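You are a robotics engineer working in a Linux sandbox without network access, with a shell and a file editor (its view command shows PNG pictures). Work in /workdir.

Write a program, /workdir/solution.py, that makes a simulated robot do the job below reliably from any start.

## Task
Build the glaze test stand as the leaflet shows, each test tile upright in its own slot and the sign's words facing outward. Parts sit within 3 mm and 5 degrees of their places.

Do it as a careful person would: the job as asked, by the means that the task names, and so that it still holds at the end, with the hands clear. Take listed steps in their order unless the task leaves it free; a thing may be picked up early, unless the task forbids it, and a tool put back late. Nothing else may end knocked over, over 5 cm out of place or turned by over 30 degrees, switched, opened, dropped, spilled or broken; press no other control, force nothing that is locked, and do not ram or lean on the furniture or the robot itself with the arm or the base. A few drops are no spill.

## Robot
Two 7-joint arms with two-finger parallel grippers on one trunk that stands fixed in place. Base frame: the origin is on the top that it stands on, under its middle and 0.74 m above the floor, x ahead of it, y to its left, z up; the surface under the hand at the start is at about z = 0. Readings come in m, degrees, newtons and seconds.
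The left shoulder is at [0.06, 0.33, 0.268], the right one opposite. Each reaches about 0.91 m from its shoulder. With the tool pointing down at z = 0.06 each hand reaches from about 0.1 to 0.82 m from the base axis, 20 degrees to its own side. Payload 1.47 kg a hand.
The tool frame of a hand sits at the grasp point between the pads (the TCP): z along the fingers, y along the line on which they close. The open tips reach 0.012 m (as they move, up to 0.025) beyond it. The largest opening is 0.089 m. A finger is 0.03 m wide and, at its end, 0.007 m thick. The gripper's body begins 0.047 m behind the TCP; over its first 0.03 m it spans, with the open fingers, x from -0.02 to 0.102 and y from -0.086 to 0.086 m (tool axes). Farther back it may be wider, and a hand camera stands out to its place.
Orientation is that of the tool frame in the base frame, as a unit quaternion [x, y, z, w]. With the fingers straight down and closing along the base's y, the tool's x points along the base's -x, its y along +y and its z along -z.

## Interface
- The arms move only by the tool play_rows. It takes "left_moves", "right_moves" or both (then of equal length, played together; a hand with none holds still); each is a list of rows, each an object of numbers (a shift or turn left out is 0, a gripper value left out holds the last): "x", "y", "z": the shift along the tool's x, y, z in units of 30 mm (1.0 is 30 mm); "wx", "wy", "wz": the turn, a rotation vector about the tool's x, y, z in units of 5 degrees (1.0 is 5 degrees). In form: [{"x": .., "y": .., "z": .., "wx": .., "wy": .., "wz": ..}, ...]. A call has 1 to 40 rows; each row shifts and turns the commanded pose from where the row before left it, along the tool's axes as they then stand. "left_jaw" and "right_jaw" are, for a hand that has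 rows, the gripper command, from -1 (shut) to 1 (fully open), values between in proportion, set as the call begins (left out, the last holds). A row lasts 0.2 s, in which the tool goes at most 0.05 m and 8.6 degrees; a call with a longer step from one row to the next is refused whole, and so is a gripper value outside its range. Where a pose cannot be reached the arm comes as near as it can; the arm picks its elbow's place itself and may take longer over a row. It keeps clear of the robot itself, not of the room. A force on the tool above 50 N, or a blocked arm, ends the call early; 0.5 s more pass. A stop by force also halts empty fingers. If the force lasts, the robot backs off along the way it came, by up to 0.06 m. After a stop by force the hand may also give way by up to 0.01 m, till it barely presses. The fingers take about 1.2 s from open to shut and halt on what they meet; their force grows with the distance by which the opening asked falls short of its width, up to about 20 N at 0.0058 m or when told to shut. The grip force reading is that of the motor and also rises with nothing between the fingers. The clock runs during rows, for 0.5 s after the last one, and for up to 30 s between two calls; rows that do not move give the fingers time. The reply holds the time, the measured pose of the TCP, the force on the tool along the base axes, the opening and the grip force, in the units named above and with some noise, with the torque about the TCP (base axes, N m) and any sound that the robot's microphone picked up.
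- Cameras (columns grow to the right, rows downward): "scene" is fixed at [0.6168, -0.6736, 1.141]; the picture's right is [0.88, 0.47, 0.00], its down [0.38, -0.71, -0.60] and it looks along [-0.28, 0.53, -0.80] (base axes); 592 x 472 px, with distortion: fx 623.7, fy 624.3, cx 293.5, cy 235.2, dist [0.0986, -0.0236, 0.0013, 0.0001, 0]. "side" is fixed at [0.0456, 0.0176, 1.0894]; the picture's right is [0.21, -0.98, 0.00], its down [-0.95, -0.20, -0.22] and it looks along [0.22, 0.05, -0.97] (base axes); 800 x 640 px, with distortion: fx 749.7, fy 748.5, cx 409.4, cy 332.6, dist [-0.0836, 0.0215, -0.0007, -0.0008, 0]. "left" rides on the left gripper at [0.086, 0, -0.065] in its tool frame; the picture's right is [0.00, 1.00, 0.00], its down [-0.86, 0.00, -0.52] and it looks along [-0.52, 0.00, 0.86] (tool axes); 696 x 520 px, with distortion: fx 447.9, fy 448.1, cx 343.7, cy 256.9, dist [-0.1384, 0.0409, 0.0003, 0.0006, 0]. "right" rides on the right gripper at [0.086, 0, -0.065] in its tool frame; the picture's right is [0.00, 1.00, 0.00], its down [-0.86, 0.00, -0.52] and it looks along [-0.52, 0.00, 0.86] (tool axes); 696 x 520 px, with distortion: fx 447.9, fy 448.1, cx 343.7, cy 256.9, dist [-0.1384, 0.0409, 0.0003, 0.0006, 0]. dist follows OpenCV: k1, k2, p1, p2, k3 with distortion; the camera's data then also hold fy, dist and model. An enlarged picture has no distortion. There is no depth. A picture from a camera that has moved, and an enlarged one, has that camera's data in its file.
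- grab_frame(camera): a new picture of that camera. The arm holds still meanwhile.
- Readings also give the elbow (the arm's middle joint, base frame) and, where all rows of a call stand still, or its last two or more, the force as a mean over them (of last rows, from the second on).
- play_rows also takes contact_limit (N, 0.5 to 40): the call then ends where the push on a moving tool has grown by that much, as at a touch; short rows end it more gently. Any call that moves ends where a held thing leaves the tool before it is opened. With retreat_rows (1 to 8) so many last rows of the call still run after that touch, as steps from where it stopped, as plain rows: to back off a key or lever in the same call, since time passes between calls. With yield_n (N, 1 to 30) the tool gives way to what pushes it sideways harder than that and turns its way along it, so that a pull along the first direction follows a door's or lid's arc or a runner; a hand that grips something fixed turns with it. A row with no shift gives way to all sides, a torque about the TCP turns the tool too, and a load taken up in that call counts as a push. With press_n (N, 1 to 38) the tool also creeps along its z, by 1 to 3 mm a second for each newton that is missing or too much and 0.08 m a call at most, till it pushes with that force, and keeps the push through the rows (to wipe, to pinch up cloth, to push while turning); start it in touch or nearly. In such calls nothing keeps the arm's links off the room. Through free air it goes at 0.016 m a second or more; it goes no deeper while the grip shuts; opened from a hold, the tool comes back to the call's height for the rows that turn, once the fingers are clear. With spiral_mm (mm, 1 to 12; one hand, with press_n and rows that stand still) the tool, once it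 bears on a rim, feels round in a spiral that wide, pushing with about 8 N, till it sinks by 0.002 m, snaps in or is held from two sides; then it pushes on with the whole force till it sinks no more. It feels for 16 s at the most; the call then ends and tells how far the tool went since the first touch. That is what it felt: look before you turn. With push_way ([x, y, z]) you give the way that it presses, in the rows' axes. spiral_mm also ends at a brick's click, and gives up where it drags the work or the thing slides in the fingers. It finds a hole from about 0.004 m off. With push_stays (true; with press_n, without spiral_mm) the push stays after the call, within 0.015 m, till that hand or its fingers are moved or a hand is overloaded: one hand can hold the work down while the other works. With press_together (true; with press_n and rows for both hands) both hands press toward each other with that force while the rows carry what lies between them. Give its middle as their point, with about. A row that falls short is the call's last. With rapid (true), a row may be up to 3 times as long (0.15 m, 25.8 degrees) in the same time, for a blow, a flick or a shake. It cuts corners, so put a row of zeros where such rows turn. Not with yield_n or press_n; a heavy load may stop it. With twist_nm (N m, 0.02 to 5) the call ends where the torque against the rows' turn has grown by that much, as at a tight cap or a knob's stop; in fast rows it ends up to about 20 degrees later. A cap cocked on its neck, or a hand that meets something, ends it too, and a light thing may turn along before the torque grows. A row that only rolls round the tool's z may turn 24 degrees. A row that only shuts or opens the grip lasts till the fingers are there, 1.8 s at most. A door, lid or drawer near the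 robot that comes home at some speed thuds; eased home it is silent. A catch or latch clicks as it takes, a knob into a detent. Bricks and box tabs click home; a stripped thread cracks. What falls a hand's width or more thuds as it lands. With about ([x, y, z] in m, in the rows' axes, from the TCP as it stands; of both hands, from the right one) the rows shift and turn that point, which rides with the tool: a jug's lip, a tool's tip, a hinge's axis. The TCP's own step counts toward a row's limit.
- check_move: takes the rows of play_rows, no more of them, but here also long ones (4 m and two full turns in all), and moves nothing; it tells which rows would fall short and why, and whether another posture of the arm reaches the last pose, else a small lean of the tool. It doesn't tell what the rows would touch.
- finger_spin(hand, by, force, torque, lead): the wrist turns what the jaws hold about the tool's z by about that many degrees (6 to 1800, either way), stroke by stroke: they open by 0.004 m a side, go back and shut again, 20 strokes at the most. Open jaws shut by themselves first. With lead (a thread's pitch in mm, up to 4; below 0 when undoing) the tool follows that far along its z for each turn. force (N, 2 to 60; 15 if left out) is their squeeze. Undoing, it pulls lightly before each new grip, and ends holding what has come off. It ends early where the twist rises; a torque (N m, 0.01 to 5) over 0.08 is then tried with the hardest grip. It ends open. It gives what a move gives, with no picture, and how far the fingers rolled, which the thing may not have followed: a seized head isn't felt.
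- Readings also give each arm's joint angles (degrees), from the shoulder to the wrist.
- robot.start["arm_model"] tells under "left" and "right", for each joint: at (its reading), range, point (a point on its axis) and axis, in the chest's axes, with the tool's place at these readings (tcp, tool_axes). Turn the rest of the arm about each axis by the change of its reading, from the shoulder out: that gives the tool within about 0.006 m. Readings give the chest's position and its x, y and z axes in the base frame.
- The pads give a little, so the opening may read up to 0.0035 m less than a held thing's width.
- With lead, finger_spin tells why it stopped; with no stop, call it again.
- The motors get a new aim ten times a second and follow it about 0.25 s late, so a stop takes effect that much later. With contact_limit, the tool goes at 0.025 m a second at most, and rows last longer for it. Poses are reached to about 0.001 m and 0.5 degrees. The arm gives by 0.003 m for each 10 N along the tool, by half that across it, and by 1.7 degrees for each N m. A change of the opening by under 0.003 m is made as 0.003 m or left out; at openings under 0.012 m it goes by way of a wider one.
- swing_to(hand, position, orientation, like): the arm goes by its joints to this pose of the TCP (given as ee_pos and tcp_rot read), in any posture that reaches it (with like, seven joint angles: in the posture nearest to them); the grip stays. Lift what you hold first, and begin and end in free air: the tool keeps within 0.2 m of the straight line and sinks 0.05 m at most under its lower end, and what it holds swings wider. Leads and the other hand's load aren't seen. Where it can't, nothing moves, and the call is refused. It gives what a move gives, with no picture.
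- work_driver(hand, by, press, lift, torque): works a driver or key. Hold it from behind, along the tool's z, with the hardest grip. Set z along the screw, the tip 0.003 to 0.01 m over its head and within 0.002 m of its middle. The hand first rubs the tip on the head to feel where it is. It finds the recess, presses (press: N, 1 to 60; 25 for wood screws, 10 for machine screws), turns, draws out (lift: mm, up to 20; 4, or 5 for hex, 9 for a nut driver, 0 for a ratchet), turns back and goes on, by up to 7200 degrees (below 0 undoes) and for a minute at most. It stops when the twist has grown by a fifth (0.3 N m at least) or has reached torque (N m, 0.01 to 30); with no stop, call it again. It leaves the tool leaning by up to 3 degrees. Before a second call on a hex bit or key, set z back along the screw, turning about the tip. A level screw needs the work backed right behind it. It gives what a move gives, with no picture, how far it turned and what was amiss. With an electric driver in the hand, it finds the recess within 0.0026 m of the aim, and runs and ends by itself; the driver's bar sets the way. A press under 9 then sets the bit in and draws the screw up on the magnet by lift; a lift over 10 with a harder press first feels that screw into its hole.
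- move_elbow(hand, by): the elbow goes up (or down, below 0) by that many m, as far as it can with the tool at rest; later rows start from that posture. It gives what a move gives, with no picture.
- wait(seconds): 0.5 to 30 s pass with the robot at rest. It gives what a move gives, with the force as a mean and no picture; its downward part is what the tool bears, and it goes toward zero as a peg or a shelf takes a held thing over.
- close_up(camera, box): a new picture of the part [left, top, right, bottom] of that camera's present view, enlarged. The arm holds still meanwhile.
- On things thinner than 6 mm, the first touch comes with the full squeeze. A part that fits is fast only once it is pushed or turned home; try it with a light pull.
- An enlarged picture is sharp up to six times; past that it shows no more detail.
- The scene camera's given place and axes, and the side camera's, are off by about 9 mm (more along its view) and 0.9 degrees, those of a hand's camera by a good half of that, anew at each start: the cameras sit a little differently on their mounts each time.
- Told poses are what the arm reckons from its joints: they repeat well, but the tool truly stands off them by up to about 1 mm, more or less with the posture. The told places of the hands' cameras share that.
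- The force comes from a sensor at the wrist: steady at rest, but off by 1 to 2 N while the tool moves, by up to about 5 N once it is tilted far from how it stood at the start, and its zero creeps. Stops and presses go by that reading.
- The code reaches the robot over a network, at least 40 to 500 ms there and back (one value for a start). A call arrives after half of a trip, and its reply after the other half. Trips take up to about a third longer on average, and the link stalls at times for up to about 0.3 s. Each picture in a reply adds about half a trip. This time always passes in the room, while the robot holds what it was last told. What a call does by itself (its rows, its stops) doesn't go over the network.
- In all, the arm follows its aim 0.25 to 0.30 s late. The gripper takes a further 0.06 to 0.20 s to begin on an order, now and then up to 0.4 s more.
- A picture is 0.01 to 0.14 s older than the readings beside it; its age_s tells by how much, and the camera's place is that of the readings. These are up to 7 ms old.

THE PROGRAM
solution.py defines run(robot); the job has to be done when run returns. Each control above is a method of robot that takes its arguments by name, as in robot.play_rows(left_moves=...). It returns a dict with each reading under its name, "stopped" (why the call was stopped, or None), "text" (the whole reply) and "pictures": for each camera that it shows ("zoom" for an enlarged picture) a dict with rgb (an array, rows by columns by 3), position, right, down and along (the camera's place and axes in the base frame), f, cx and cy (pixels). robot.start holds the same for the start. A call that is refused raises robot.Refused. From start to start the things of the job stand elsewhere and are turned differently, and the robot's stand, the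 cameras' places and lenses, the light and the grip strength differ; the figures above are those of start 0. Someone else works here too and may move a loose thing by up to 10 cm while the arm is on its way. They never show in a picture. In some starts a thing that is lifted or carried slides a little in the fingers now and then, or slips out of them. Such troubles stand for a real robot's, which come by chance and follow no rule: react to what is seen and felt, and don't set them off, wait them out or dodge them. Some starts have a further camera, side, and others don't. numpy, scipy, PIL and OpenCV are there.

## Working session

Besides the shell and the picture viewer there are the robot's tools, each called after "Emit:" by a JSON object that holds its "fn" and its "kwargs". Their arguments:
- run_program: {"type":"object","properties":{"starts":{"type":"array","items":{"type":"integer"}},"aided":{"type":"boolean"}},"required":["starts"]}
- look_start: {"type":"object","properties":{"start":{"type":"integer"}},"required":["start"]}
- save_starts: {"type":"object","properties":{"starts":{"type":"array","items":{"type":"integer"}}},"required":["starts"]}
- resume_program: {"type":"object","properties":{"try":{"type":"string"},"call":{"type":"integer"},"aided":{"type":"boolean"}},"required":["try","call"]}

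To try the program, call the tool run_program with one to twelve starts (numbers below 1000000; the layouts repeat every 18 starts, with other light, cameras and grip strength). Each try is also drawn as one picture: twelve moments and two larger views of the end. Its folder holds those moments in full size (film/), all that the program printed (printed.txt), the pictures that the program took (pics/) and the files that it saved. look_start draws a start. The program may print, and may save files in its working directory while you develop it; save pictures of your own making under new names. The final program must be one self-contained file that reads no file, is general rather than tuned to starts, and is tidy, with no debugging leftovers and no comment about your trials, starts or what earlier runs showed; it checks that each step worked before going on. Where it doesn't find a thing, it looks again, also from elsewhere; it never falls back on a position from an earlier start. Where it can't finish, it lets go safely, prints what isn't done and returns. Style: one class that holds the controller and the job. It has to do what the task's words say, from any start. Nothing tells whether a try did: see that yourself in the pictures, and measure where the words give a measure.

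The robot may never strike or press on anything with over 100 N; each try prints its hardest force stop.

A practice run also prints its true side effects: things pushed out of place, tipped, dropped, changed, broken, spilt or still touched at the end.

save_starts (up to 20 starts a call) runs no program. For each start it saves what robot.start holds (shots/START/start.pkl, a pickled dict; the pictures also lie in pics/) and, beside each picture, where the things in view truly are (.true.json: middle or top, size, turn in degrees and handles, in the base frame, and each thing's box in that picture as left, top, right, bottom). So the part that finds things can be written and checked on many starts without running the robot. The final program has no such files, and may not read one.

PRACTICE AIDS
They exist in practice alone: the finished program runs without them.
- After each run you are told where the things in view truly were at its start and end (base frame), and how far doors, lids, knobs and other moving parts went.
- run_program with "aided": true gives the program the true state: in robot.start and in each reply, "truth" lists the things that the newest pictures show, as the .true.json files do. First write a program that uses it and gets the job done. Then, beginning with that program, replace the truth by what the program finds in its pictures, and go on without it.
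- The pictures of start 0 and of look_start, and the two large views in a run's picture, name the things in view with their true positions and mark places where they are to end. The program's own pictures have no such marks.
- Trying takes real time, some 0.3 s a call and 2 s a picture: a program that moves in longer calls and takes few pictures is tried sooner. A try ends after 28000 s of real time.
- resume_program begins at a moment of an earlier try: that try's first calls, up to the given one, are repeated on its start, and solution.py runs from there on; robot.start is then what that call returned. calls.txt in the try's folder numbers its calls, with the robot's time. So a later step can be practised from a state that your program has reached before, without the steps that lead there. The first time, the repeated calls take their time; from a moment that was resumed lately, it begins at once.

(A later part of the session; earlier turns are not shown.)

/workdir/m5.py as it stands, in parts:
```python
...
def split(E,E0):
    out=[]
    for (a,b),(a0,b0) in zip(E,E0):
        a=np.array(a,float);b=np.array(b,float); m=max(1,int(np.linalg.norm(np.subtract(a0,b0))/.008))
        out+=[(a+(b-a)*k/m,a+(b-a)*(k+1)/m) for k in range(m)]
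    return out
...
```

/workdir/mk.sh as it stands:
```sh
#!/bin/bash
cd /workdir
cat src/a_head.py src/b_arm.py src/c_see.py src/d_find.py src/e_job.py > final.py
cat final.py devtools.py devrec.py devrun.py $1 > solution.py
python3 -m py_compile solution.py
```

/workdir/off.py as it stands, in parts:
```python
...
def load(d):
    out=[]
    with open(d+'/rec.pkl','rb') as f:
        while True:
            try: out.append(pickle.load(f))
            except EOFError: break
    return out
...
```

```bash
cd /workdir && python3 - <<'E'
s=open('src/c_see.py').read().rstrip('\n')+'\n\n'
open('src/c_see.py','w').write(s)
E
./mk.sh && cp final.py solution.py && python3 -m py_compile solution.py && grep -n -B3 '^    # [A-Z]' solution.py | head -60; grep -n 'open(\|pickle\|print(' solution.py; python3 -c "
for s in (1008,1009,1010,1011,1012,1013,1014,1015,1016,1017,1018,1019): print(s,s%18,end='; ')"
```

```text
389-        self.fixtures = solids(np.eye(4), [box(0, 0, 130, 130, 0, 600)] + [
390-            box(*self.shoulder(hand)[:2], 130, 130, 0, 330) for hand in HANDS])
391-
392:    # Arms
--
544-        self.aim[hand] = self.tool(hand)
545-        return not self.reply["stopped"]
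546-
547:    # Cameras
--
766-            return []
767-        return [np.log(np.median(sample(view.image, project(view, points)), axis=0).ravel() + 8)]
768-
769:    # Finding things
--
925-                return True
926-        return False
927-
928:    # Finding what has fallen
--
1101-        part.pose = last
1102-        return False
1103-
1104:    # Moving among the parts
--
1181-                self.swing(hand, RESTS[hand])
1182-        return self.parked(hand)
1183-
1184:    # Planning
--
1300-                or best(partial(self.to_other_hand, part, sorted(self.takers(part, seats), key=lambda t: t.cost)))
1301-                or best(partial(self.to_table, part)))
1302-
1303:    # Picking and placing
--
1548-        part.pose, part.known = way[-1] @ part.pose, False
1549-        return self.move(hand, raised(self.tool(hand), 90), pace=10)
1550-
1551:    # The job
1643:            print("Stopped:", trouble)
1649:        print("Not in place: " + ", ".join(self.undone) if self.undone else "The stand is built.")
1008 0; 1009 1; 1010 2; 1011 3; 1012 4; 1013 5; 1014 6; 1015 7; 1016 8; 1017 9; 1018 10; 1019 11; 
```

Emit:
{"fn": "run_program", "kwargs": {"starts": [1008,1009,1010,1011,1012,1013,1014,1015,1016,1017,1018,1019]}}

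```text
start 1008: the program ran to its end; ended at 785 s after 344 calls; force stops 0; side effects: none; picture: runs/025_start1008/film.png
truly, at the start (base frame, m): stepped side middle [0.338, 0.257, 0.057], turned -98.0 degrees; stepped side middle [0.33, 0.201, 0.057], turned -98.0 degrees; title sign middle [0.249, 0.241, 0.024], turned -98.0 degrees; slotted rail middle [0.277, 0.343, 0.009], turned -6.0 degrees; red test tile middle [0.386, -0.23, 0.034], turned -65.0 degrees; orange test tile middle [0.408, -0.155, 0.034], turned -65.0 degrees; yellow test tile middle [0.338, -0.252, 0.034], turned -65.0 degrees; slotted rail middle [0.33, 0.4, 0.009], turned 0.0 degrees; green test tile middle [0.363, -0.304, 0.034], turned -65.0 degrees; white test tile middle [0.457, -0.26, 0.034], turned -65.0 degrees; blue test tile middle [0.361, -0.177, 0.034], turned -65.0 degrees; slotted rail middle [0.217, 0.502, 0.009], turned -28.0 degrees; purple test tile middle [0.433, -0.208, 0.034], turned -65.0 degrees; pink test tile middle [0.41, -0.282, 0.034], turned -65.0 degrees; black test tile middle [0.314, -0.199, 0.034], turned -65.0 degrees; tile setter middle [0.386, -0.23, 0.008], turned -65.0 degrees
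truly, at the end (base frame, m): stepped side middle [0.332, 0.12, 0.058], turned -90.0 degrees; stepped side middle [0.333, -0.08, 0.058], turned -90.0 degrees; title sign middle [0.252, 0.02, 0.025], turned -90.0 degrees; slotted rail middle [0.292, 0.021, 0.042], turned 90.0 degrees; red test tile middle [0.293, 0.079, 0.067], turned -90.0 degrees; orange test tile middle [0.291, 0.021, 0.067], turned 90.0 degrees; yellow test tile middle [0.292, -0.037, 0.067], turned 90.0 degrees; slotted rail middle [0.372, 0.02, 0.102], turned -90.0 degrees; green test tile middle [0.333, 0.079, 0.097], turned 90.0 degrees; white test tile middle [0.332, 0.02, 0.097], turned -90.0 degrees; blue test tile middle [0.332, -0.038, 0.097], turned -90.0 degrees; slotted rail middle [0.332, 0.02, 0.072], turned 90.0 degrees; purple test tile middle [0.373, 0.078, 0.127], turned 90.0 degrees; pink test tile middle [0.372, 0.021, 0.127], turned 90.0 degrees; black test tile middle [0.373, -0.037, 0.127], turned 90.0 degrees
The stand is built.

start 1009: the program ran to its end; ended at 954 s after 382 calls; force stops 0; side effects: none; picture: runs/025_start1009/film.png
truly, at the start (base frame, m): stepped side middle [0.277, 0.169, 0.057], turned -90.0 degrees; stepped side middle [0.277, 0.113, 0.057], turned -90.0 degrees; title sign middle [0.191, 0.141, 0.024], turned -90.0 degrees; slotted rail middle [0.33, 0.24, 0.009], turned 0.0 degrees; red test tile middle [0.319, -0.353, 0.034], turned -117.0 degrees; orange test tile middle [0.392, -0.325, 0.034], turned -117.0 degrees; yellow test tile middle [0.273, -0.329, 0.034], turned -117.0 degrees; slotted rail middle [0.386, 0.31, 0.009], turned 1.0 degrees; green test tile middle [0.246, -0.381, 0.034], turned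 -117.0 degrees; white test tile middle [0.339, -0.428, 0.034], turned -117.0 degrees; blue test tile middle [0.345, -0.301, 0.034], turned -117.0 degrees; slotted rail middle [0.333, 0.413, 0.009], turned -11.0 degrees; purple test tile middle [0.365, -0.377, 0.034], turned -117.0 degrees; pink test tile middle [0.293, -0.405, 0.034], turned -117.0 degrees; black test tile middle [0.299, -0.278, 0.034], turned -117.0 degrees; leaflet middle [0.581, -0.007, 0.133], turned -97.0 degrees
truly, at the end (base frame, m): stepped side middle [0.332, 0.02, 0.058], turned -90.0 degrees; stepped side middle [0.332, -0.18, 0.058], turned -90.0 degrees; title sign middle [0.252, -0.08, 0.025], turned -90.0 degrees; slotted rail middle [0.372, -0.079, 0.102], turned -90.0 degrees; red test tile middle [0.293, -0.022, 0.067], turned 90.0 degrees; orange test tile middle [0.293, -0.08, 0.067], turned -90.0 degrees; yellow test tile middle [0.293, -0.137, 0.067], turned 90.0 degrees; slotted rail middle [0.293, -0.08, 0.042], turned -90.0 degrees; green test tile middle [0.332, -0.022, 0.097], turned 90.0 degrees; white test tile middle [0.332, -0.079, 0.097], turned 90.0 degrees; blue test tile middle [0.332, -0.138, 0.097], turned -90.0 degrees; slotted rail middle [0.332, -0.08, 0.072], turned 90.0 degrees; purple test tile middle [0.372, -0.022, 0.127], turned 90.0 degrees; pink test tile middle [0.372, -0.079, 0.127], turned 90.0 degrees; black test tile middle [0.372, -0.137, 0.127], turned 90.0 degrees
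The stand is built.

start 1010: the program ran to its end; ended at 793 s after 366 calls; force stops 0; side effects: none; picture: runs/025_start1010/film.png
truly, at the start (base frame, m): stepped side middle [0.33, 0.328, 0.057], turned -88.0 degrees; stepped side middle [0.332, 0.272, 0.057], turned -88.0 degrees; title sign middle [0.245, 0.296, 0.024], turned -88.0 degrees; slotted rail middle [0.328, 0.4, 0.009], turned -2.0 degrees; red test tile middle [0.219, -0.168, 0.034], turned -83.0 degrees; orange test tile middle [0.264, -0.104, 0.034], turned -83.0 degrees; yellow test tile middle [0.167, -0.174, 0.034], turned -83.0 degrees; slotted rail middle [0.326, 0.454, 0.009], turned -2.0 degrees; green test tile middle [0.174, -0.231, 0.034], turned -83.0 degrees; white test tile middle [0.277, -0.219, 0.034], turned -83.0 degrees; blue test tile middle [0.212, -0.11, 0.034], turned -83.0 degrees; slotted rail middle [0.32, 0.526, 0.009], turned 173.0 degrees; purple test tile middle [0.271, -0.162, 0.034], turned -83.0 degrees; pink test tile middle [0.226, -0.225, 0.034], turned -83.0 degrees; black test tile middle [0.161, -0.116, 0.034], turned -83.0 degrees; tile setter middle [0.219, -0.168, 0.008], turned -83.0 degrees
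truly, at the end (base frame, m): stepped side middle [0.332, 0.17, 0.058], turned -90.0 degrees; stepped side middle [0.332, -0.03, 0.058], turned -90.0 degrees; title sign middle [0.252, 0.07, 0.025], turned -90.0 degrees; slotted rail middle [0.292, 0.071, 0.042], turned -90.0 degrees; red test tile middle [0.293, 0.129, 0.067], turned -90.0 degrees; orange test tile middle [0.293, 0.071, 0.067], turned -90.0 degrees; yellow test tile middle [0.292, 0.013, 0.067], turned 90.0 degrees; slotted rail middle [0.373, 0.07, 0.102], turned 90.0 degrees; green test tile middle [0.332, 0.128, 0.097], turned 91.0 degrees; white test tile middle [0.333, 0.07, 0.097], turned 90.0 degrees; blue test tile middle [0.333, 0.012, 0.097], turned 90.0 degrees; slotted rail middle [0.333, 0.07, 0.072], turned -90.0 degrees; purple test tile middle [0.373, 0.128, 0.127], turned 90.0 degrees; pink test tile middle [0.373, 0.07, 0.127], turned -90.0 degrees; black test tile middle [0.373, 0.013, 0.127], turned -90.0 degrees
The stand is built.

start 1011: the program ran to its end; ended at 1052 s after 466 calls; force stops 0; side effects: none; picture: runs/025_start1011/film.png
truly, at the start (base frame, m): stepped side middle [0.338, 0.162, 0.057], turned -72.0 degrees; stepped side middle [0.355, 0.109, 0.057], turned -72.0 degrees; title sign middle [0.264, 0.109, 0.024], turned -72.0 degrees; slotted rail middle [0.39, 0.416, 0.009], turned -157.0 degrees; red test tile middle [0.24, -0.406, 0.034], turned -63.0 degrees; orange test tile middle [0.261, -0.331, 0.034], turned -63.0 degrees; yellow test tile middle [0.194, -0.43, 0.034], turned -63.0 degrees; slotted rail middle [0.203, 0.259, 0.009], turned 0.0 degrees; green test tile middle [0.22, -0.481, 0.034], turned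 -63.0 degrees; white test tile middle [0.313, -0.435, 0.034], turned -63.0 degrees; blue test tile middle [0.214, -0.354, 0.034], turned -63.0 degrees; slotted rail middle [0.318, 0.315, 0.009], turned -3.0 degrees; purple test tile middle [0.287, -0.383, 0.034], turned -63.0 degrees; pink test tile middle [0.266, -0.458, 0.034], turned -63.0 degrees; black test tile middle [0.168, -0.378, 0.034], turned -63.0 degrees; leaflet middle [0.554, -0.251, 0.133], turned -90.0 degrees
truly, at the end (base frame, m): stepped side middle [0.333, -0.03, 0.058], turned -90.0 degrees; stepped side middle [0.332, -0.23, 0.058], turned -90.0 degrees; title sign middle [0.252, -0.13, 0.025], turned -90.0 degrees; slotted rail middle [0.372, -0.129, 0.102], turned 90.0 degrees; red test tile middle [0.293, -0.072, 0.067], turned 90.0 degrees; orange test tile middle [0.293, -0.131, 0.067], turned 90.0 degrees; yellow test tile middle [0.293, -0.188, 0.067], turned 90.0 degrees; slotted rail middle [0.333, -0.129, 0.072], turned -90.0 degrees; green test tile middle [0.333, -0.071, 0.097], turned 90.0 degrees; white test tile middle [0.333, -0.129, 0.097], turned -91.0 degrees; blue test tile middle [0.333, -0.187, 0.097], turned -91.0 degrees; slotted rail middle [0.293, -0.13, 0.042], turned -90.0 degrees; purple test tile middle [0.372, -0.071, 0.127], turned -90.0 degrees; pink test tile middle [0.372, -0.129, 0.127], turned -90.0 degrees; black test tile middle [0.372, -0.187, 0.127], turned -90.0 degrees
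The stand is built.

start 1012: the program ran to its end; ended at 986 s after 374 calls; force stops 0; side effects: none; picture: runs/025_start1012/film.png
truly, at the start (base frame, m): stepped side middle [0.385, 0.269, 0.057], turned -111.0 degrees; stepped side middle [0.366, 0.217, 0.057], turned -111.0 degrees; title sign middle [0.295, 0.273, 0.024], turned -111.0 degrees; slotted rail middle [0.181, 0.12, 0.009], turned -85.0 degrees; red test tile middle [0.305, -0.26, 0.034], turned -105.0 degrees; orange test tile middle [0.37, -0.218, 0.034], turned -105.0 degrees; yellow test tile middle [0.254, -0.247, 0.034], turned -105.0 degrees; slotted rail middle [0.403, 0.388, 0.009], turned 13.0 degrees; green test tile middle [0.239, -0.303, 0.034], turned -105.0 degrees; white test tile middle [0.34, -0.33, 0.034], turned -105.0 degrees; blue test tile middle [0.32, -0.204, 0.034], turned -105.0 degrees; slotted rail middle [0.396, 0.533, 0.009], turned 43.0 degrees; purple test tile middle [0.355, -0.274, 0.034], turned -105.0 degrees; pink test tile middle [0.29, -0.316, 0.034], turned -105.0 degrees; black test tile middle [0.269, -0.191, 0.034], turned -105.0 degrees; tile setter middle [0.305, -0.26, 0.008], turned -105.0 degrees
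truly, at the end (base frame, m): stepped side middle [0.332, 0.12, 0.058], turned -90.0 degrees; stepped side middle [0.333, -0.08, 0.058], turned -90.0 degrees; title sign middle [0.252, 0.02, 0.025], turned -90.0 degrees; slotted rail middle [0.293, 0.021, 0.042], turned -90.0 degrees; red test tile middle [0.294, 0.079, 0.067], turned 90.0 degrees; orange test tile middle [0.294, 0.021, 0.067], turned -90.0 degrees; yellow test tile middle [0.294, -0.036, 0.067], turned 90.0 degrees; slotted rail middle [0.333, 0.02, 0.072], turned -90.0 degrees; green test tile middle [0.333, 0.078, 0.097], turned 90.0 degrees; white test tile middle [0.333, 0.02, 0.097], turned 90.0 degrees; blue test tile middle [0.334, -0.038, 0.097], turned -90.0 degrees; purple test tile middle [0.373, 0.078, 0.127], turned -90.0 degrees; pink test tile middle [0.373, 0.021, 0.127], turned 90.0 degrees; black test tile middle [0.374, -0.038, 0.127], turned -90.0 degrees
The stand is built.

start 1013: the program ran to its end; ended at 843 s after 360 calls; force stops 0; side effects: none; picture: runs/025_start1013/film.png
truly, at the start (base frame, m): stepped side middle [0.387, 0.269, 0.057], turned -91.0 degrees; stepped side middle [0.386, 0.213, 0.057], turned -91.0 degrees; title sign middle [0.3, 0.243, 0.024], turned -91.0 degrees; slotted rail middle [0.349, 0.356, 0.009], turned -1.0 degrees; red test tile middle [0.337, -0.243, 0.034], turned -112.0 degrees; orange test tile middle [0.407, -0.209, 0.034], turned -112.0 degrees; yellow test tile middle [0.289, -0.224, 0.034], turned -112.0 degrees; slotted rail middle [0.327, 0.407, 0.009], turned -2.0 degrees; green test tile middle [0.268, -0.278, 0.034], turned -112.0 degrees; white test tile middle [0.364, -0.316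, 0.034], turned -112.0 degrees; blue test tile middle [0.359, -0.189, 0.034], turned -112.0 degrees; slotted rail middle [0.369, 0.511, 0.009], turned 11.0 degrees; purple test tile middle [0.386, -0.263, 0.034], turned -112.0 degrees; pink test tile middle [0.316, -0.297, 0.034], turned -112.0 degrees; black test tile middle [0.311, -0.17, 0.034], turned -112.0 degrees; tile setter middle [0.337, -0.243, 0.008], turned -112.0 degrees
truly, at the end (base frame, m): stepped side middle [0.332, 0.12, 0.058], turned -90.0 degrees; stepped side middle [0.332, -0.08, 0.058], turned -90.0 degrees; title sign middle [0.252, 0.02, 0.025], turned -90.0 degrees; slotted rail middle [0.292, 0.019, 0.042], turned -90.0 degrees; red test tile middle [0.292, 0.077, 0.067], turned -90.0 degrees; orange test tile middle [0.292, 0.019, 0.067], turned -90.0 degrees; yellow test tile middle [0.292, -0.038, 0.067], turned -90.0 degrees; slotted rail middle [0.372, 0.019, 0.102], turned -90.0 degrees; green test tile middle [0.333, 0.078, 0.097], turned 90.0 degrees; white test tile middle [0.333, 0.02, 0.097], turned 90.0 degrees; blue test tile middle [0.333, -0.038, 0.097], turned -90.0 degrees; slotted rail middle [0.333, 0.02, 0.072], turned -90.0 degrees; purple test tile middle [0.373, 0.077, 0.127], turned -90.0 degrees; pink test tile middle [0.372, 0.019, 0.127], turned 90.0 degrees; black test tile middle [0.372, -0.038, 0.127], turned -90.0 degrees
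The stand is built.

start 1014: the program ran to its end; ended at 780 s after 371 calls; force stops 0; side effects: none; picture: runs/025_start1014/film.png
truly, at the start (base frame, m): stepped side middle [0.299, 0.361, 0.057], turned -94.0 degrees; stepped side middle [0.296, 0.305, 0.057], turned -94.0 degrees; title sign middle [0.212, 0.339, 0.024], turned -94.0 degrees; slotted rail middle [0.245, 0.46, 0.009], turned 3.0 degrees; red test tile middle [0.305, -0.127, 0.034], turned -97.0 degrees; orange test tile middle [0.363, -0.076, 0.034], turned -97.0 degrees; yellow test tile middle [0.253, -0.121, 0.034], turned -97.0 degrees; slotted rail middle [0.225, 0.523, 0.009], turned -4.0 degrees; green test tile middle [0.246, -0.178, 0.034], turned -97.0 degrees; white test tile middle [0.35, -0.191, 0.034], turned -97.0 degrees; blue test tile middle [0.312, -0.069, 0.034], turned -97.0 degrees; slotted rail middle [0.429, 0.653, 0.009], turned -41.0 degrees; purple test tile middle [0.356, -0.133, 0.034], turned -97.0 degrees; pink test tile middle [0.298, -0.185, 0.034], turned -97.0 degrees; black test tile middle [0.26, -0.063, 0.034], turned -97.0 degrees; tile setter middle [0.305, -0.127, 0.008], turned -97.0 degrees
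truly, at the end (base frame, m): stepped side middle [0.332, 0.22, 0.058], turned -90.0 degrees; stepped side middle [0.332, 0.02, 0.058], turned -90.0 degrees; title sign middle [0.252, 0.12, 0.025], turned -90.0 degrees; slotted rail middle [0.293, 0.121, 0.042], turned -90.0 degrees; red test tile middle [0.294, 0.179, 0.067], turned -90.0 degrees; orange test tile middle [0.294, 0.121, 0.067], turned -90.0 degrees; yellow test tile middle [0.294, 0.063, 0.067], turned -90.0 degrees; slotted rail middle [0.373, 0.121, 0.102], turned 90.0 degrees; green test tile middle [0.333, 0.177, 0.097], turned 90.0 degrees; white test tile middle [0.333, 0.12, 0.097], turned -90.0 degrees; blue test tile middle [0.333, 0.062, 0.097], turned 90.0 degrees; slotted rail middle [0.333, 0.119, 0.072], turned 90.0 degrees; purple test tile middle [0.373, 0.179, 0.127], turned 90.0 degrees; pink test tile middle [0.373, 0.121, 0.127], turned -90.0 degrees; black test tile middle [0.373, 0.063, 0.127], turned 90.0 degrees
The stand is built.

start 1015: the program ran to its end; ended at 922 s after 355 calls; force stops 0; side effects: none; picture: runs/025_start1015/film.png
truly, at the start (base frame, m): stepped side middle [0.377, 0.23, 0.057], turned -89.0 degrees; stepped side middle [0.378, 0.174, 0.057], turned -89.0 degrees; title sign middle [0.291, 0.2, 0.024], turned -89.0 degrees; slotted rail middle [0.33, 0.29, 0.009], turned 0.0 degrees; red test tile middle [0.426, -0.287, 0.034], turned -85.0 degrees; orange test tile middle [0.473, -0.225, 0.034], turned -85.0 degrees; yellow test tile middle [0.375, -0.292, 0.034], turned -85.0 degrees; slotted rail middle [0.291, 0.365, 0.009], turned -4.0 degrees; green test tile middle [0.38, -0.349, 0.034], turned -85.0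 degrees; white test tile middle [0.483, -0.34, 0.034], turned -85.0 degrees; blue test tile middle [0.421, -0.229, 0.034], turned -85.0 degrees; slotted rail middle [0.237, 0.49, 0.009], turned 36.0 degrees; purple test tile middle [0.478, -0.282, 0.034], turned -85.0 degrees; pink test tile middle [0.431, -0.345, 0.034], turned -85.0 degrees; black test tile middle [0.369, -0.234, 0.034], turned -85.0 degrees; tile setter middle [0.426, -0.287, 0.008], turned -85.0 degrees
truly, at the end (base frame, m): stepped side middle [0.332, 0.071, 0.058], turned -90.0 degrees; stepped side middle [0.333, -0.13, 0.058], turned -90.0 degrees; title sign middle [0.252, -0.03, 0.025], turned -90.0 degrees; slotted rail middle [0.333, -0.029, 0.072], turned -90.0 degrees; red test tile middle [0.293, 0.028, 0.067], turned 90.0 degrees; orange test tile middle [0.294, -0.03, 0.067], turned 90.0 degrees; yellow test tile middle [0.294, -0.088, 0.067], turned 90.0 degrees; slotted rail middle [0.293, -0.03, 0.042], turned -90.0 degrees; green test tile middle [0.334, 0.029, 0.097], turned 90.0 degrees; white test tile middle [0.334, -0.029, 0.097], turned 90.0 degrees; blue test tile middle [0.334, -0.087, 0.097], turned 90.0 degrees; slotted rail middle [0.373, -0.03, 0.102], turned -90.0 degrees; purple test tile middle [0.372, 0.028, 0.127], turned 90.0 degrees; pink test tile middle [0.373, -0.03, 0.127], turned 90.0 degrees; black test tile middle [0.373, -0.088, 0.127], turned 90.0 degrees
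The stand is built.

start 1016: the program ran to its end; ended at 787 s after 344 calls; force stops 0; side effects: none; picture: runs/025_start1016/film.png
truly, at the start (base frame, m): stepped side middle [0.391, 0.266, 0.057], turned -101.0 degrees; stepped side middle [0.381, 0.212, 0.057], turned -101.0 degrees; title sign middle [0.302, 0.256, 0.024], turned -101.0 degrees; slotted rail middle [0.397, 0.384, 0.009], turned -2.0 degrees; red test tile middle [0.267, -0.261, 0.034], turned -95.0 degrees; orange test tile middle [0.323, -0.208, 0.034], turned -95.0 degrees; yellow test tile middle [0.215, -0.257, 0.034], turned -95.0 degrees; slotted rail middle [0.252, 0.539, 0.009], turned 10.0 degrees; green test tile middle [0.21, -0.315, 0.034], turned -95.0 degrees; white test tile middle [0.314, -0.323, 0.034], turned -95.0 degrees; blue test tile middle [0.272, -0.204, 0.034], turned -95.0 degrees; slotted rail middle [0.292, 0.466, 0.009], turned 4.0 degrees; purple test tile middle [0.319, -0.266, 0.034], turned -95.0 degrees; pink test tile middle [0.262, -0.319, 0.034], turned -95.0 degrees; black test tile middle [0.22, -0.199, 0.034], turned -95.0 degrees; slate plinth middle [0.32, 0.02, 0.009], turned -90.0 degrees
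truly, at the end (base frame, m): stepped side middle [0.332, 0.12, 0.058], turned -90.0 degrees; stepped side middle [0.332, -0.08, 0.058], turned -90.0 degrees; title sign middle [0.252, 0.021, 0.025], turned -90.0 degrees; slotted rail middle [0.373, 0.02, 0.102], turned -90.0 degrees; red test tile middle [0.294, 0.079, 0.067], turned 90.0 degrees; orange test tile middle [0.293, 0.021, 0.067], turned -90.0 degrees; yellow test tile middle [0.293, -0.037, 0.067], turned 90.0 degrees; slotted rail middle [0.333, 0.019, 0.072], turned 90.0 degrees; green test tile middle [0.333, 0.077, 0.097], turned 90.0 degrees; white test tile middle [0.333, 0.019, 0.097], turned -90.0 degrees; blue test tile middle [0.333, -0.039, 0.097], turned 90.0 degrees; slotted rail middle [0.293, 0.021, 0.042], turned -90.0 degrees; purple test tile middle [0.373, 0.078, 0.127], turned 90.0 degrees; pink test tile middle [0.373, 0.02, 0.127], turned 90.0 degrees; black test tile middle [0.373, -0.037, 0.127], turned 90.0 degrees
The stand is built.

start 1017: the program ran to its end; ended at 949 s after 353 calls; force stops 0; side effects: none; picture: runs/025_start1017/film.png
truly, at the start (base frame, m): stepped side middle [0.288, 0.208, 0.057], turned -92.0 degrees; stepped side middle [0.286, 0.152, 0.057], turned -92.0 degrees; title sign middle [0.201, 0.183, 0.024], turned -92.0 degrees; slotted rail middle [0.351, 0.279, 0.009], turned 1.0 degrees; red test tile middle [0.395, -0.289, 0.034], turned -76.0 degrees; orange test tile middle [0.431, -0.22, 0.034], turned -76.0 degrees; yellow test tile middle [0.345, -0.302, 0.034], turned -76.0 degrees; slotted rail middle [0.41, 0.368, 0.009], turned 10.0 degrees; green test tile middle [0.359, -0.358, 0.034], turned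 -76.0 degrees; white test tile middle [0.46, -0.332, 0.034], turned -76.0 degrees; blue test tile middle [0.381, -0.233, 0.034], turned -76.0 degrees; slotted rail middle [0.417, 0.477, 0.009], turned 13.0 degrees; purple test tile middle [0.446, -0.276, 0.034], turned -76.0 degrees; pink test tile middle [0.409, -0.345, 0.034], turned -76.0 degrees; black test tile middle [0.33, -0.246, 0.034], turned -76.0 degrees; leaflet middle [0.63, -0.033, 0.133], turned -97.0 degrees
truly, at the end (base frame, m): stepped side middle [0.332, 0.07, 0.058], turned -90.0 degrees; stepped side middle [0.332, -0.13, 0.058], turned -90.0 degrees; title sign middle [0.252, -0.029, 0.025], turned -90.0 degrees; slotted rail middle [0.373, -0.03, 0.102], turned -90.0 degrees; red test tile middle [0.294, 0.028, 0.067], turned 90.0 degrees; orange test tile middle [0.294, -0.03, 0.067], turned 90.0 degrees; yellow test tile middle [0.294, -0.088, 0.067], turned 90.0 degrees; slotted rail middle [0.293, -0.03, 0.042], turned -90.0 degrees; green test tile middle [0.334, 0.027, 0.097], turned 90.0 degrees; white test tile middle [0.334, -0.03, 0.097], turned 90.0 degrees; blue test tile middle [0.334, -0.088, 0.097], turned 90.0 degrees; slotted rail middle [0.333, -0.03, 0.072], turned -90.0 degrees; purple test tile middle [0.374, 0.028, 0.127], turned 90.0 degrees; pink test tile middle [0.373, -0.03, 0.127], turned 90.0 degrees; black test tile middle [0.374, -0.088, 0.127], turned 90.0 degrees
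The stand is built.

start 1018: the program ran to its end; ended at 977 s after 359 calls; force stops 0; side effects: none; picture: runs/025_start1018/film.png
truly, at the start (base frame, m): stepped side middle [0.434, 0.151, 0.057], turned -88.0 degrees; stepped side middle [0.436, 0.095, 0.057], turned -88.0 degrees; title sign middle [0.349, 0.12, 0.024], turned -88.0 degrees; slotted rail middle [0.241, 0.227, 0.009], turned 3.0 degrees; red test tile middle [0.266, -0.322, 0.034], turned -91.0 degrees; orange test tile middle [0.319, -0.265, 0.034], turned -91.0 degrees; yellow test tile middle [0.214, -0.321, 0.034], turned -91.0 degrees; slotted rail middle [0.287, 0.285, 0.009], turned 0.0 degrees; green test tile middle [0.212, -0.379, 0.034], turned -91.0 degrees; white test tile middle [0.316, -0.381, 0.034], turned -91.0 degrees; blue test tile middle [0.267, -0.264, 0.034], turned -91.0 degrees; slotted rail middle [0.298, 0.431, 0.009], turned -58.0 degrees; purple test tile middle [0.318, -0.323, 0.034], turned -91.0 degrees; pink test tile middle [0.264, -0.38, 0.034], turned -91.0 degrees; black test tile middle [0.215, -0.263, 0.034], turned -91.0 degrees; parts block middle [0.42, 0.123, 0.008], turned -88.0 degrees
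truly, at the end (base frame, m): stepped side middle [0.332, 0.02, 0.058], turned -90.0 degrees; stepped side middle [0.332, -0.18, 0.058], turned -90.0 degrees; title sign middle [0.252, -0.08, 0.025], turned -90.0 degrees; slotted rail middle [0.292, -0.08, 0.042], turned 90.0 degrees; red test tile middle [0.292, -0.022, 0.067], turned 90.0 degrees; orange test tile middle [0.292, -0.081, 0.067], turned 90.0 degrees; yellow test tile middle [0.292, -0.138, 0.067], turned 90.0 degrees; slotted rail middle [0.333, -0.081, 0.072], turned -90.0 degrees; green test tile middle [0.333, -0.022, 0.097], turned 90.0 degrees; white test tile middle [0.333, -0.08, 0.097], turned 91.0 degrees; blue test tile middle [0.333, -0.138, 0.097], turned 90.0 degrees; slotted rail middle [0.373, -0.081, 0.102], turned -90.0 degrees; purple test tile middle [0.373, -0.022, 0.127], turned 90.0 degrees; pink test tile middle [0.373, -0.081, 0.127], turned 90.0 degrees; black test tile middle [0.373, -0.138, 0.127], turned 90.0 degrees
The stand is built.

start 1019: the program ran to its end; ended at 884 s after 377 calls; force stops 0; side effects: none; picture: runs/025_start1019/film.png
truly, at the start (base frame, m): stepped side middle [0.319, 0.256, 0.057], turned -88.0 degrees; stepped side middle [0.321, 0.2, 0.057], turned -88.0 degrees; title sign middle [0.234, 0.226, 0.024], turned -88.0 degrees; slotted rail middle [0.307, 0.342, 0.009], turned -9.0 degrees; red test tile middle [0.372, -0.257, 0.034], turned -93.0 degrees; orange test tile middle [0.426, -0.202, 0.034], turned -93.0 degrees; yellow test tile middle [0.32, -0.254, 0.034], turned -93.0 degrees; slotted rail middle [0.485, 0.502, 0.009], turned 41.0 degrees; green test tile middle [0.317, -0.312, 0.034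], turned -93.0 degrees; white test tile middle [0.421, -0.317, 0.034], turned -93.0 degrees; blue test tile middle [0.375, -0.199, 0.034], turned -93.0 degrees; slotted rail middle [0.205, 0.488, 0.009], turned 29.0 degrees; purple test tile middle [0.423, -0.26, 0.034], turned -93.0 degrees; pink test tile middle [0.369, -0.315, 0.034], turned -93.0 degrees; black test tile middle [0.323, -0.196, 0.034], turned -93.0 degrees; tile setter middle [0.372, -0.257, 0.008], turned -93.0 degrees
truly, at the end (base frame, m): stepped side middle [0.332, 0.12, 0.058], turned -90.0 degrees; stepped side middle [0.333, -0.08, 0.058], turned -90.0 degrees; title sign middle [0.252, 0.02, 0.025], turned -90.0 degrees; slotted rail middle [0.293, 0.02, 0.042], turned -90.0 degrees; red test tile middle [0.293, 0.078, 0.067], turned 91.0 degrees; orange test tile middle [0.293, 0.02, 0.067], turned 91.0 degrees; yellow test tile middle [0.293, -0.038, 0.067], turned 90.0 degrees; slotted rail middle [0.373, 0.02, 0.102], turned -90.0 degrees; green test tile middle [0.333, 0.079, 0.097], turned 91.0 degrees; white test tile middle [0.333, 0.021, 0.097], turned 90.0 degrees; blue test tile middle [0.334, -0.037, 0.097], turned -90.0 degrees; slotted rail middle [0.333, 0.021, 0.072], turned -90.0 degrees; purple test tile middle [0.373, 0.078, 0.127], turned 90.0 degrees; pink test tile middle [0.373, 0.02, 0.127], turned 90.0 degrees; black test tile middle [0.374, -0.038, 0.127], turned -90.0 degrees
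The stand is built.
```

View /workdir/runs/025_start1012/film.png

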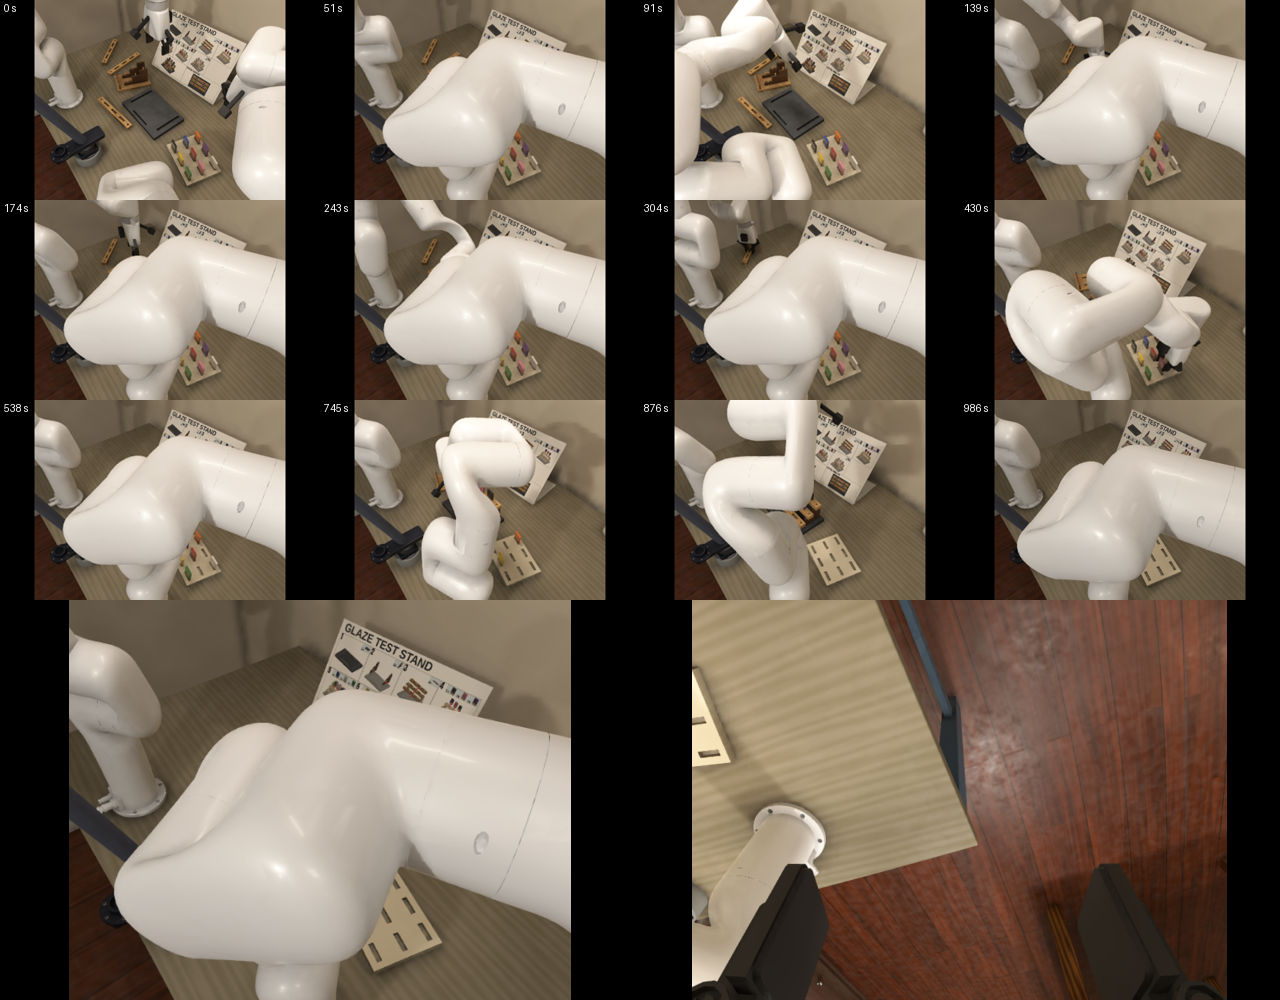

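```bash
cd /workdir && ls runs/025_start1011; head -c 1200 runs/025_start1011/calls.txt; echo; cat runs/025_start*/calls.txt | sed 's/^[0-9 .:]*//; s/[-0-9.]\+/N/g' | cut -c1-150 | sort | uniq -c | sort -rn | head -20
```

```text
calls.txt
film
film.png
pics
printed.txt
solution.py
1 1.4 s play_rows
2 2.6 s play_rows
3 6.1 s swing_to
4 9.4 s swing_to
5 11.9 s swing_to
6 12.9 s play_rows
7 13.0 s close_up
8 13.2 s close_up
9 13.3 s close_up
10 16.0 s swing_to
11 18.5 s swing_to
12 20.3 s play_rows
13 20.4 s close_up
14 20.5 s close_up
15 20.6 s close_up
16 23.2 s swing_to
17 28.7 s play_rows
18 28.8 s close_up
19 44.1 s play_rows
20 47.8 s play_rows
21 47.8 s close_up
22 55.0 s play_rows
23 55.1 s close_up
24 56.7 s move_elbow
25 62.5 s play_rows
26 62.6 s close_up
27 70.0 s play_rows
28 75.0 s play_rows
29 75.1 s close_up
30 76.8 s move_elbow
31 82.7 s play_rows
32 82.7 s close_up
33 84.5 s move_elbow
34 90.4 s play_rows
35 90.4 s close_up
36 95.5 s play_rows
37 95.6 s close_up
38 97.0 s play_rows
39 104.5 s play_rows
40 106.2 s swing_to
41 111.2 s play_rows
42 111.3 s close_up
43 113.1 s play_rows
44 113.2 s close_up
45 118.2 s play_rows
46 120.0 s play_rows
47 121.8 s play_rows
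48 122.9 s play_rows
49 126.1 s play_rows
50 126.2 s close_up
51 129.5 s play_rows
52 129.5 s close_up
53 134.2 s play_rows
54 134.3 s close_up
55 136.3 s play_rows
56 138.5 s play_rows
57 140.5 s play_rows
58 140.6 s close_up
59 144.4 s play_rows
60 144.4 s close_up
61 146.2 s play_
   2847 s play_rows
   1426 s close_up
    126 s swing_to
     52 s move_elbow
```

```bash
cd /workdir && cat runs/025_start1012/pics/$(ls runs/025_start1012/pics | grep zoom.json | tail -1); echo; python3 - <<'E'
import glob,json,cv2,numpy as np
ims=[]
for d in sorted(glob.glob('runs/025_start*')):
    fs=sorted(glob.glob(d+'/pics/*_zoom.json'))
    J=[(int(f.split('/')[-1][:3]),json.load(open(f))) for f in fs]
    f0=min(j['f'] for _,j in J)
    wide=[n for n,j in J if j['f']<f0*1.02 and n>45]
    level=[n for n,j in J if j['along'][2]>-0.3 ]
    print(d[-4:],len(J),'wide',wide,'level',level)
    im=cv2.resize(cv2.imread(fs[-1].replace('json','png')),(400,300),interpolation=cv2.INTER_AREA)
    cv2.putText(im,d[-4:],(5,25),0,0.8,(0,0,255),2); ims.append(im)
cv2.imwrite('v/a.png',np.vstack([np.hstack(ims[i:i+3]) for i in range(0,12,3)]))
E
```

```text
{"position": [0.1951, 0.1173, 0.2087], "right": [0.8686, 0.4957, 0.0034], "down": [0.4219, -0.7428, 0.5198], "along": [0.2602, -0.4501, -0.8543], "f": 839.8, "cx": 336.5, "cy": 304.2, "age_s": 0.041}
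1008 108 wide [102, 109, 111, 114, 116, 126, 128, 136, 138, 140, 149, 156, 158, 161] level []
1009 120 wide [106, 113, 115, 117, 127, 134, 136, 138, 147, 154, 156, 159, 393, 396, 399, 402, 404, 407] level []
1010 123 wide [66, 68, 90, 92, 104, 111, 113, 115, 118, 127, 134, 136, 138, 140, 150, 157, 159, 161, 347] level [272]
1011 143 wide [101, 108, 111, 113, 129, 139, 141, 143, 158, 178, 180, 182, 193, 200, 202, 204, 206, 348] level [134, 141, 143, 145, 153, 457, 460, 464, 483]
1012 122 wide [105, 112, 114, 116, 126, 133, 135, 137, 146, 153, 155, 158, 162, 164, 167, 350] level [385]
1013 116 wide [109, 116, 118, 120, 130, 137, 139, 141, 143, 152, 159, 161, 164] level [232]
1014 125 wide [101, 108, 110, 112, 122, 129, 131, 134, 143, 150, 152, 154, 158, 161, 163] level []
1015 114 wide [108, 115, 118, 120, 122, 131, 138, 141, 143, 152, 159, 161, 163, 165, 167] level []
1016 112 wide [106, 113, 116, 118, 127, 135, 137, 139, 148, 155, 157, 159, 162, 346, 379, 381] level []
1017 110 wide [108, 115, 118, 120, 129, 136, 138, 141, 150, 156, 159, 161] level []
1018 113 wide [107, 114, 116, 119, 136, 138, 141, 156, 159, 161, 163, 357] level [393]
1019 120 wide [117, 119, 122, 131, 139, 141, 144, 154, 161, 163, 165] level [392]
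```

View /workdir/v/a.png

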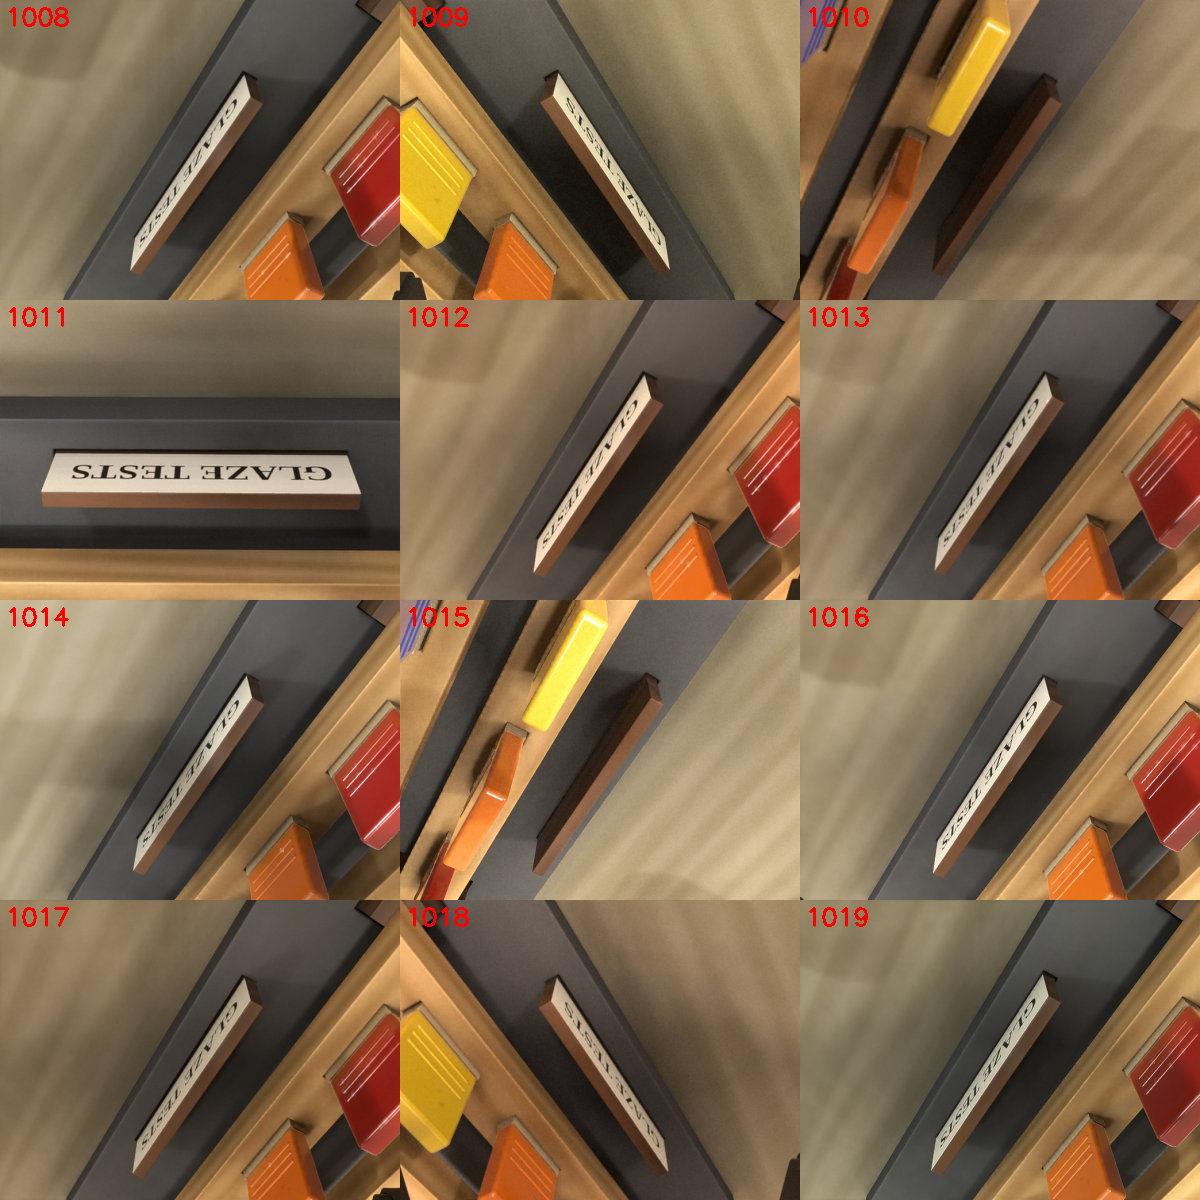

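```bash
cd /workdir && ls runs/025_start1012/pics | grep zoom.png | tr '\n' ' ' | cut -c600-1100; echo; ls runs/025_start1009/pics | grep zoom.png | tail -22 | tr '\n' ' '; python3 - <<'E'
import glob,json,cv2,numpy as np
def near(s,n):
    fs=sorted(glob.glob(f'runs/025_start{s}/pics/*_zoom.png'))
    return min(fs,key=lambda f:abs(int(f.split('/')[-1][:3])-n))
ims=[]
for s,n in ((1012,171),(1012,234),(1012,350),(1009,386),(1009,393),(1009,402),(1011,134),(1011,457),(1011,483),(1010,272),(1013,232),(1016,381)):
    f=near(s,n); im=cv2.resize(cv2.imread(f),(400,300),interpolation=cv2.INTER_AREA)
    cv2.putText(im,f'{s}:{f.split("/")[-1][:3]}',(5,25),0,0.8,(0,0,255),2); ims.append(im)
cv2.imwrite('v/a.png',np.vstack([np.hstack(ims[i:i+3]) for i in range(0,12,3)]))
E
```

```text
67_zoom.png 171_zoom.png 175_zoom.png 177_zoom.png 183_zoom.png 186_zoom.png 188_zoom.png 194_zoom.png 197_zoom.png 199_zoom.png 206_zoom.png 208_zoom.png 210_zoom.png 212_zoom.png 218_zoom.png 222_zoom.png 224_zoom.png 230_zoom.png 232_zoom.png 235_zoom.png 241_zoom.png 245_zoom.png 247_zoom.png 253_zoom.png 256_zoom.png 258_zoom.png 262_zoom.png 264_zoom.png 266_zoom.png 273_zoom.png 275_zoom.png 277_zoom.png 284_zoom.png 287_zoom.png 289_zoom.png 296_zoom.png 298_zoom.png 300_zoom.png 305_zoom

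355_zoom.png 358_zoom.png 360_zoom.png 367_zoom.png 369_zoom.png 371_zoom.png 378_zoom.png 382_zoom.png 384_zoom.png 393_zoom.png 396_zoom.png 399_zoom.png 402_zoom.png 404_zoom.png 407_zoom.png 410_zoom.png 412_zoom.png 418_zoom.png 420_zoom.png 422_zoom.png 424_zoom.png 429_zoom.png 
```

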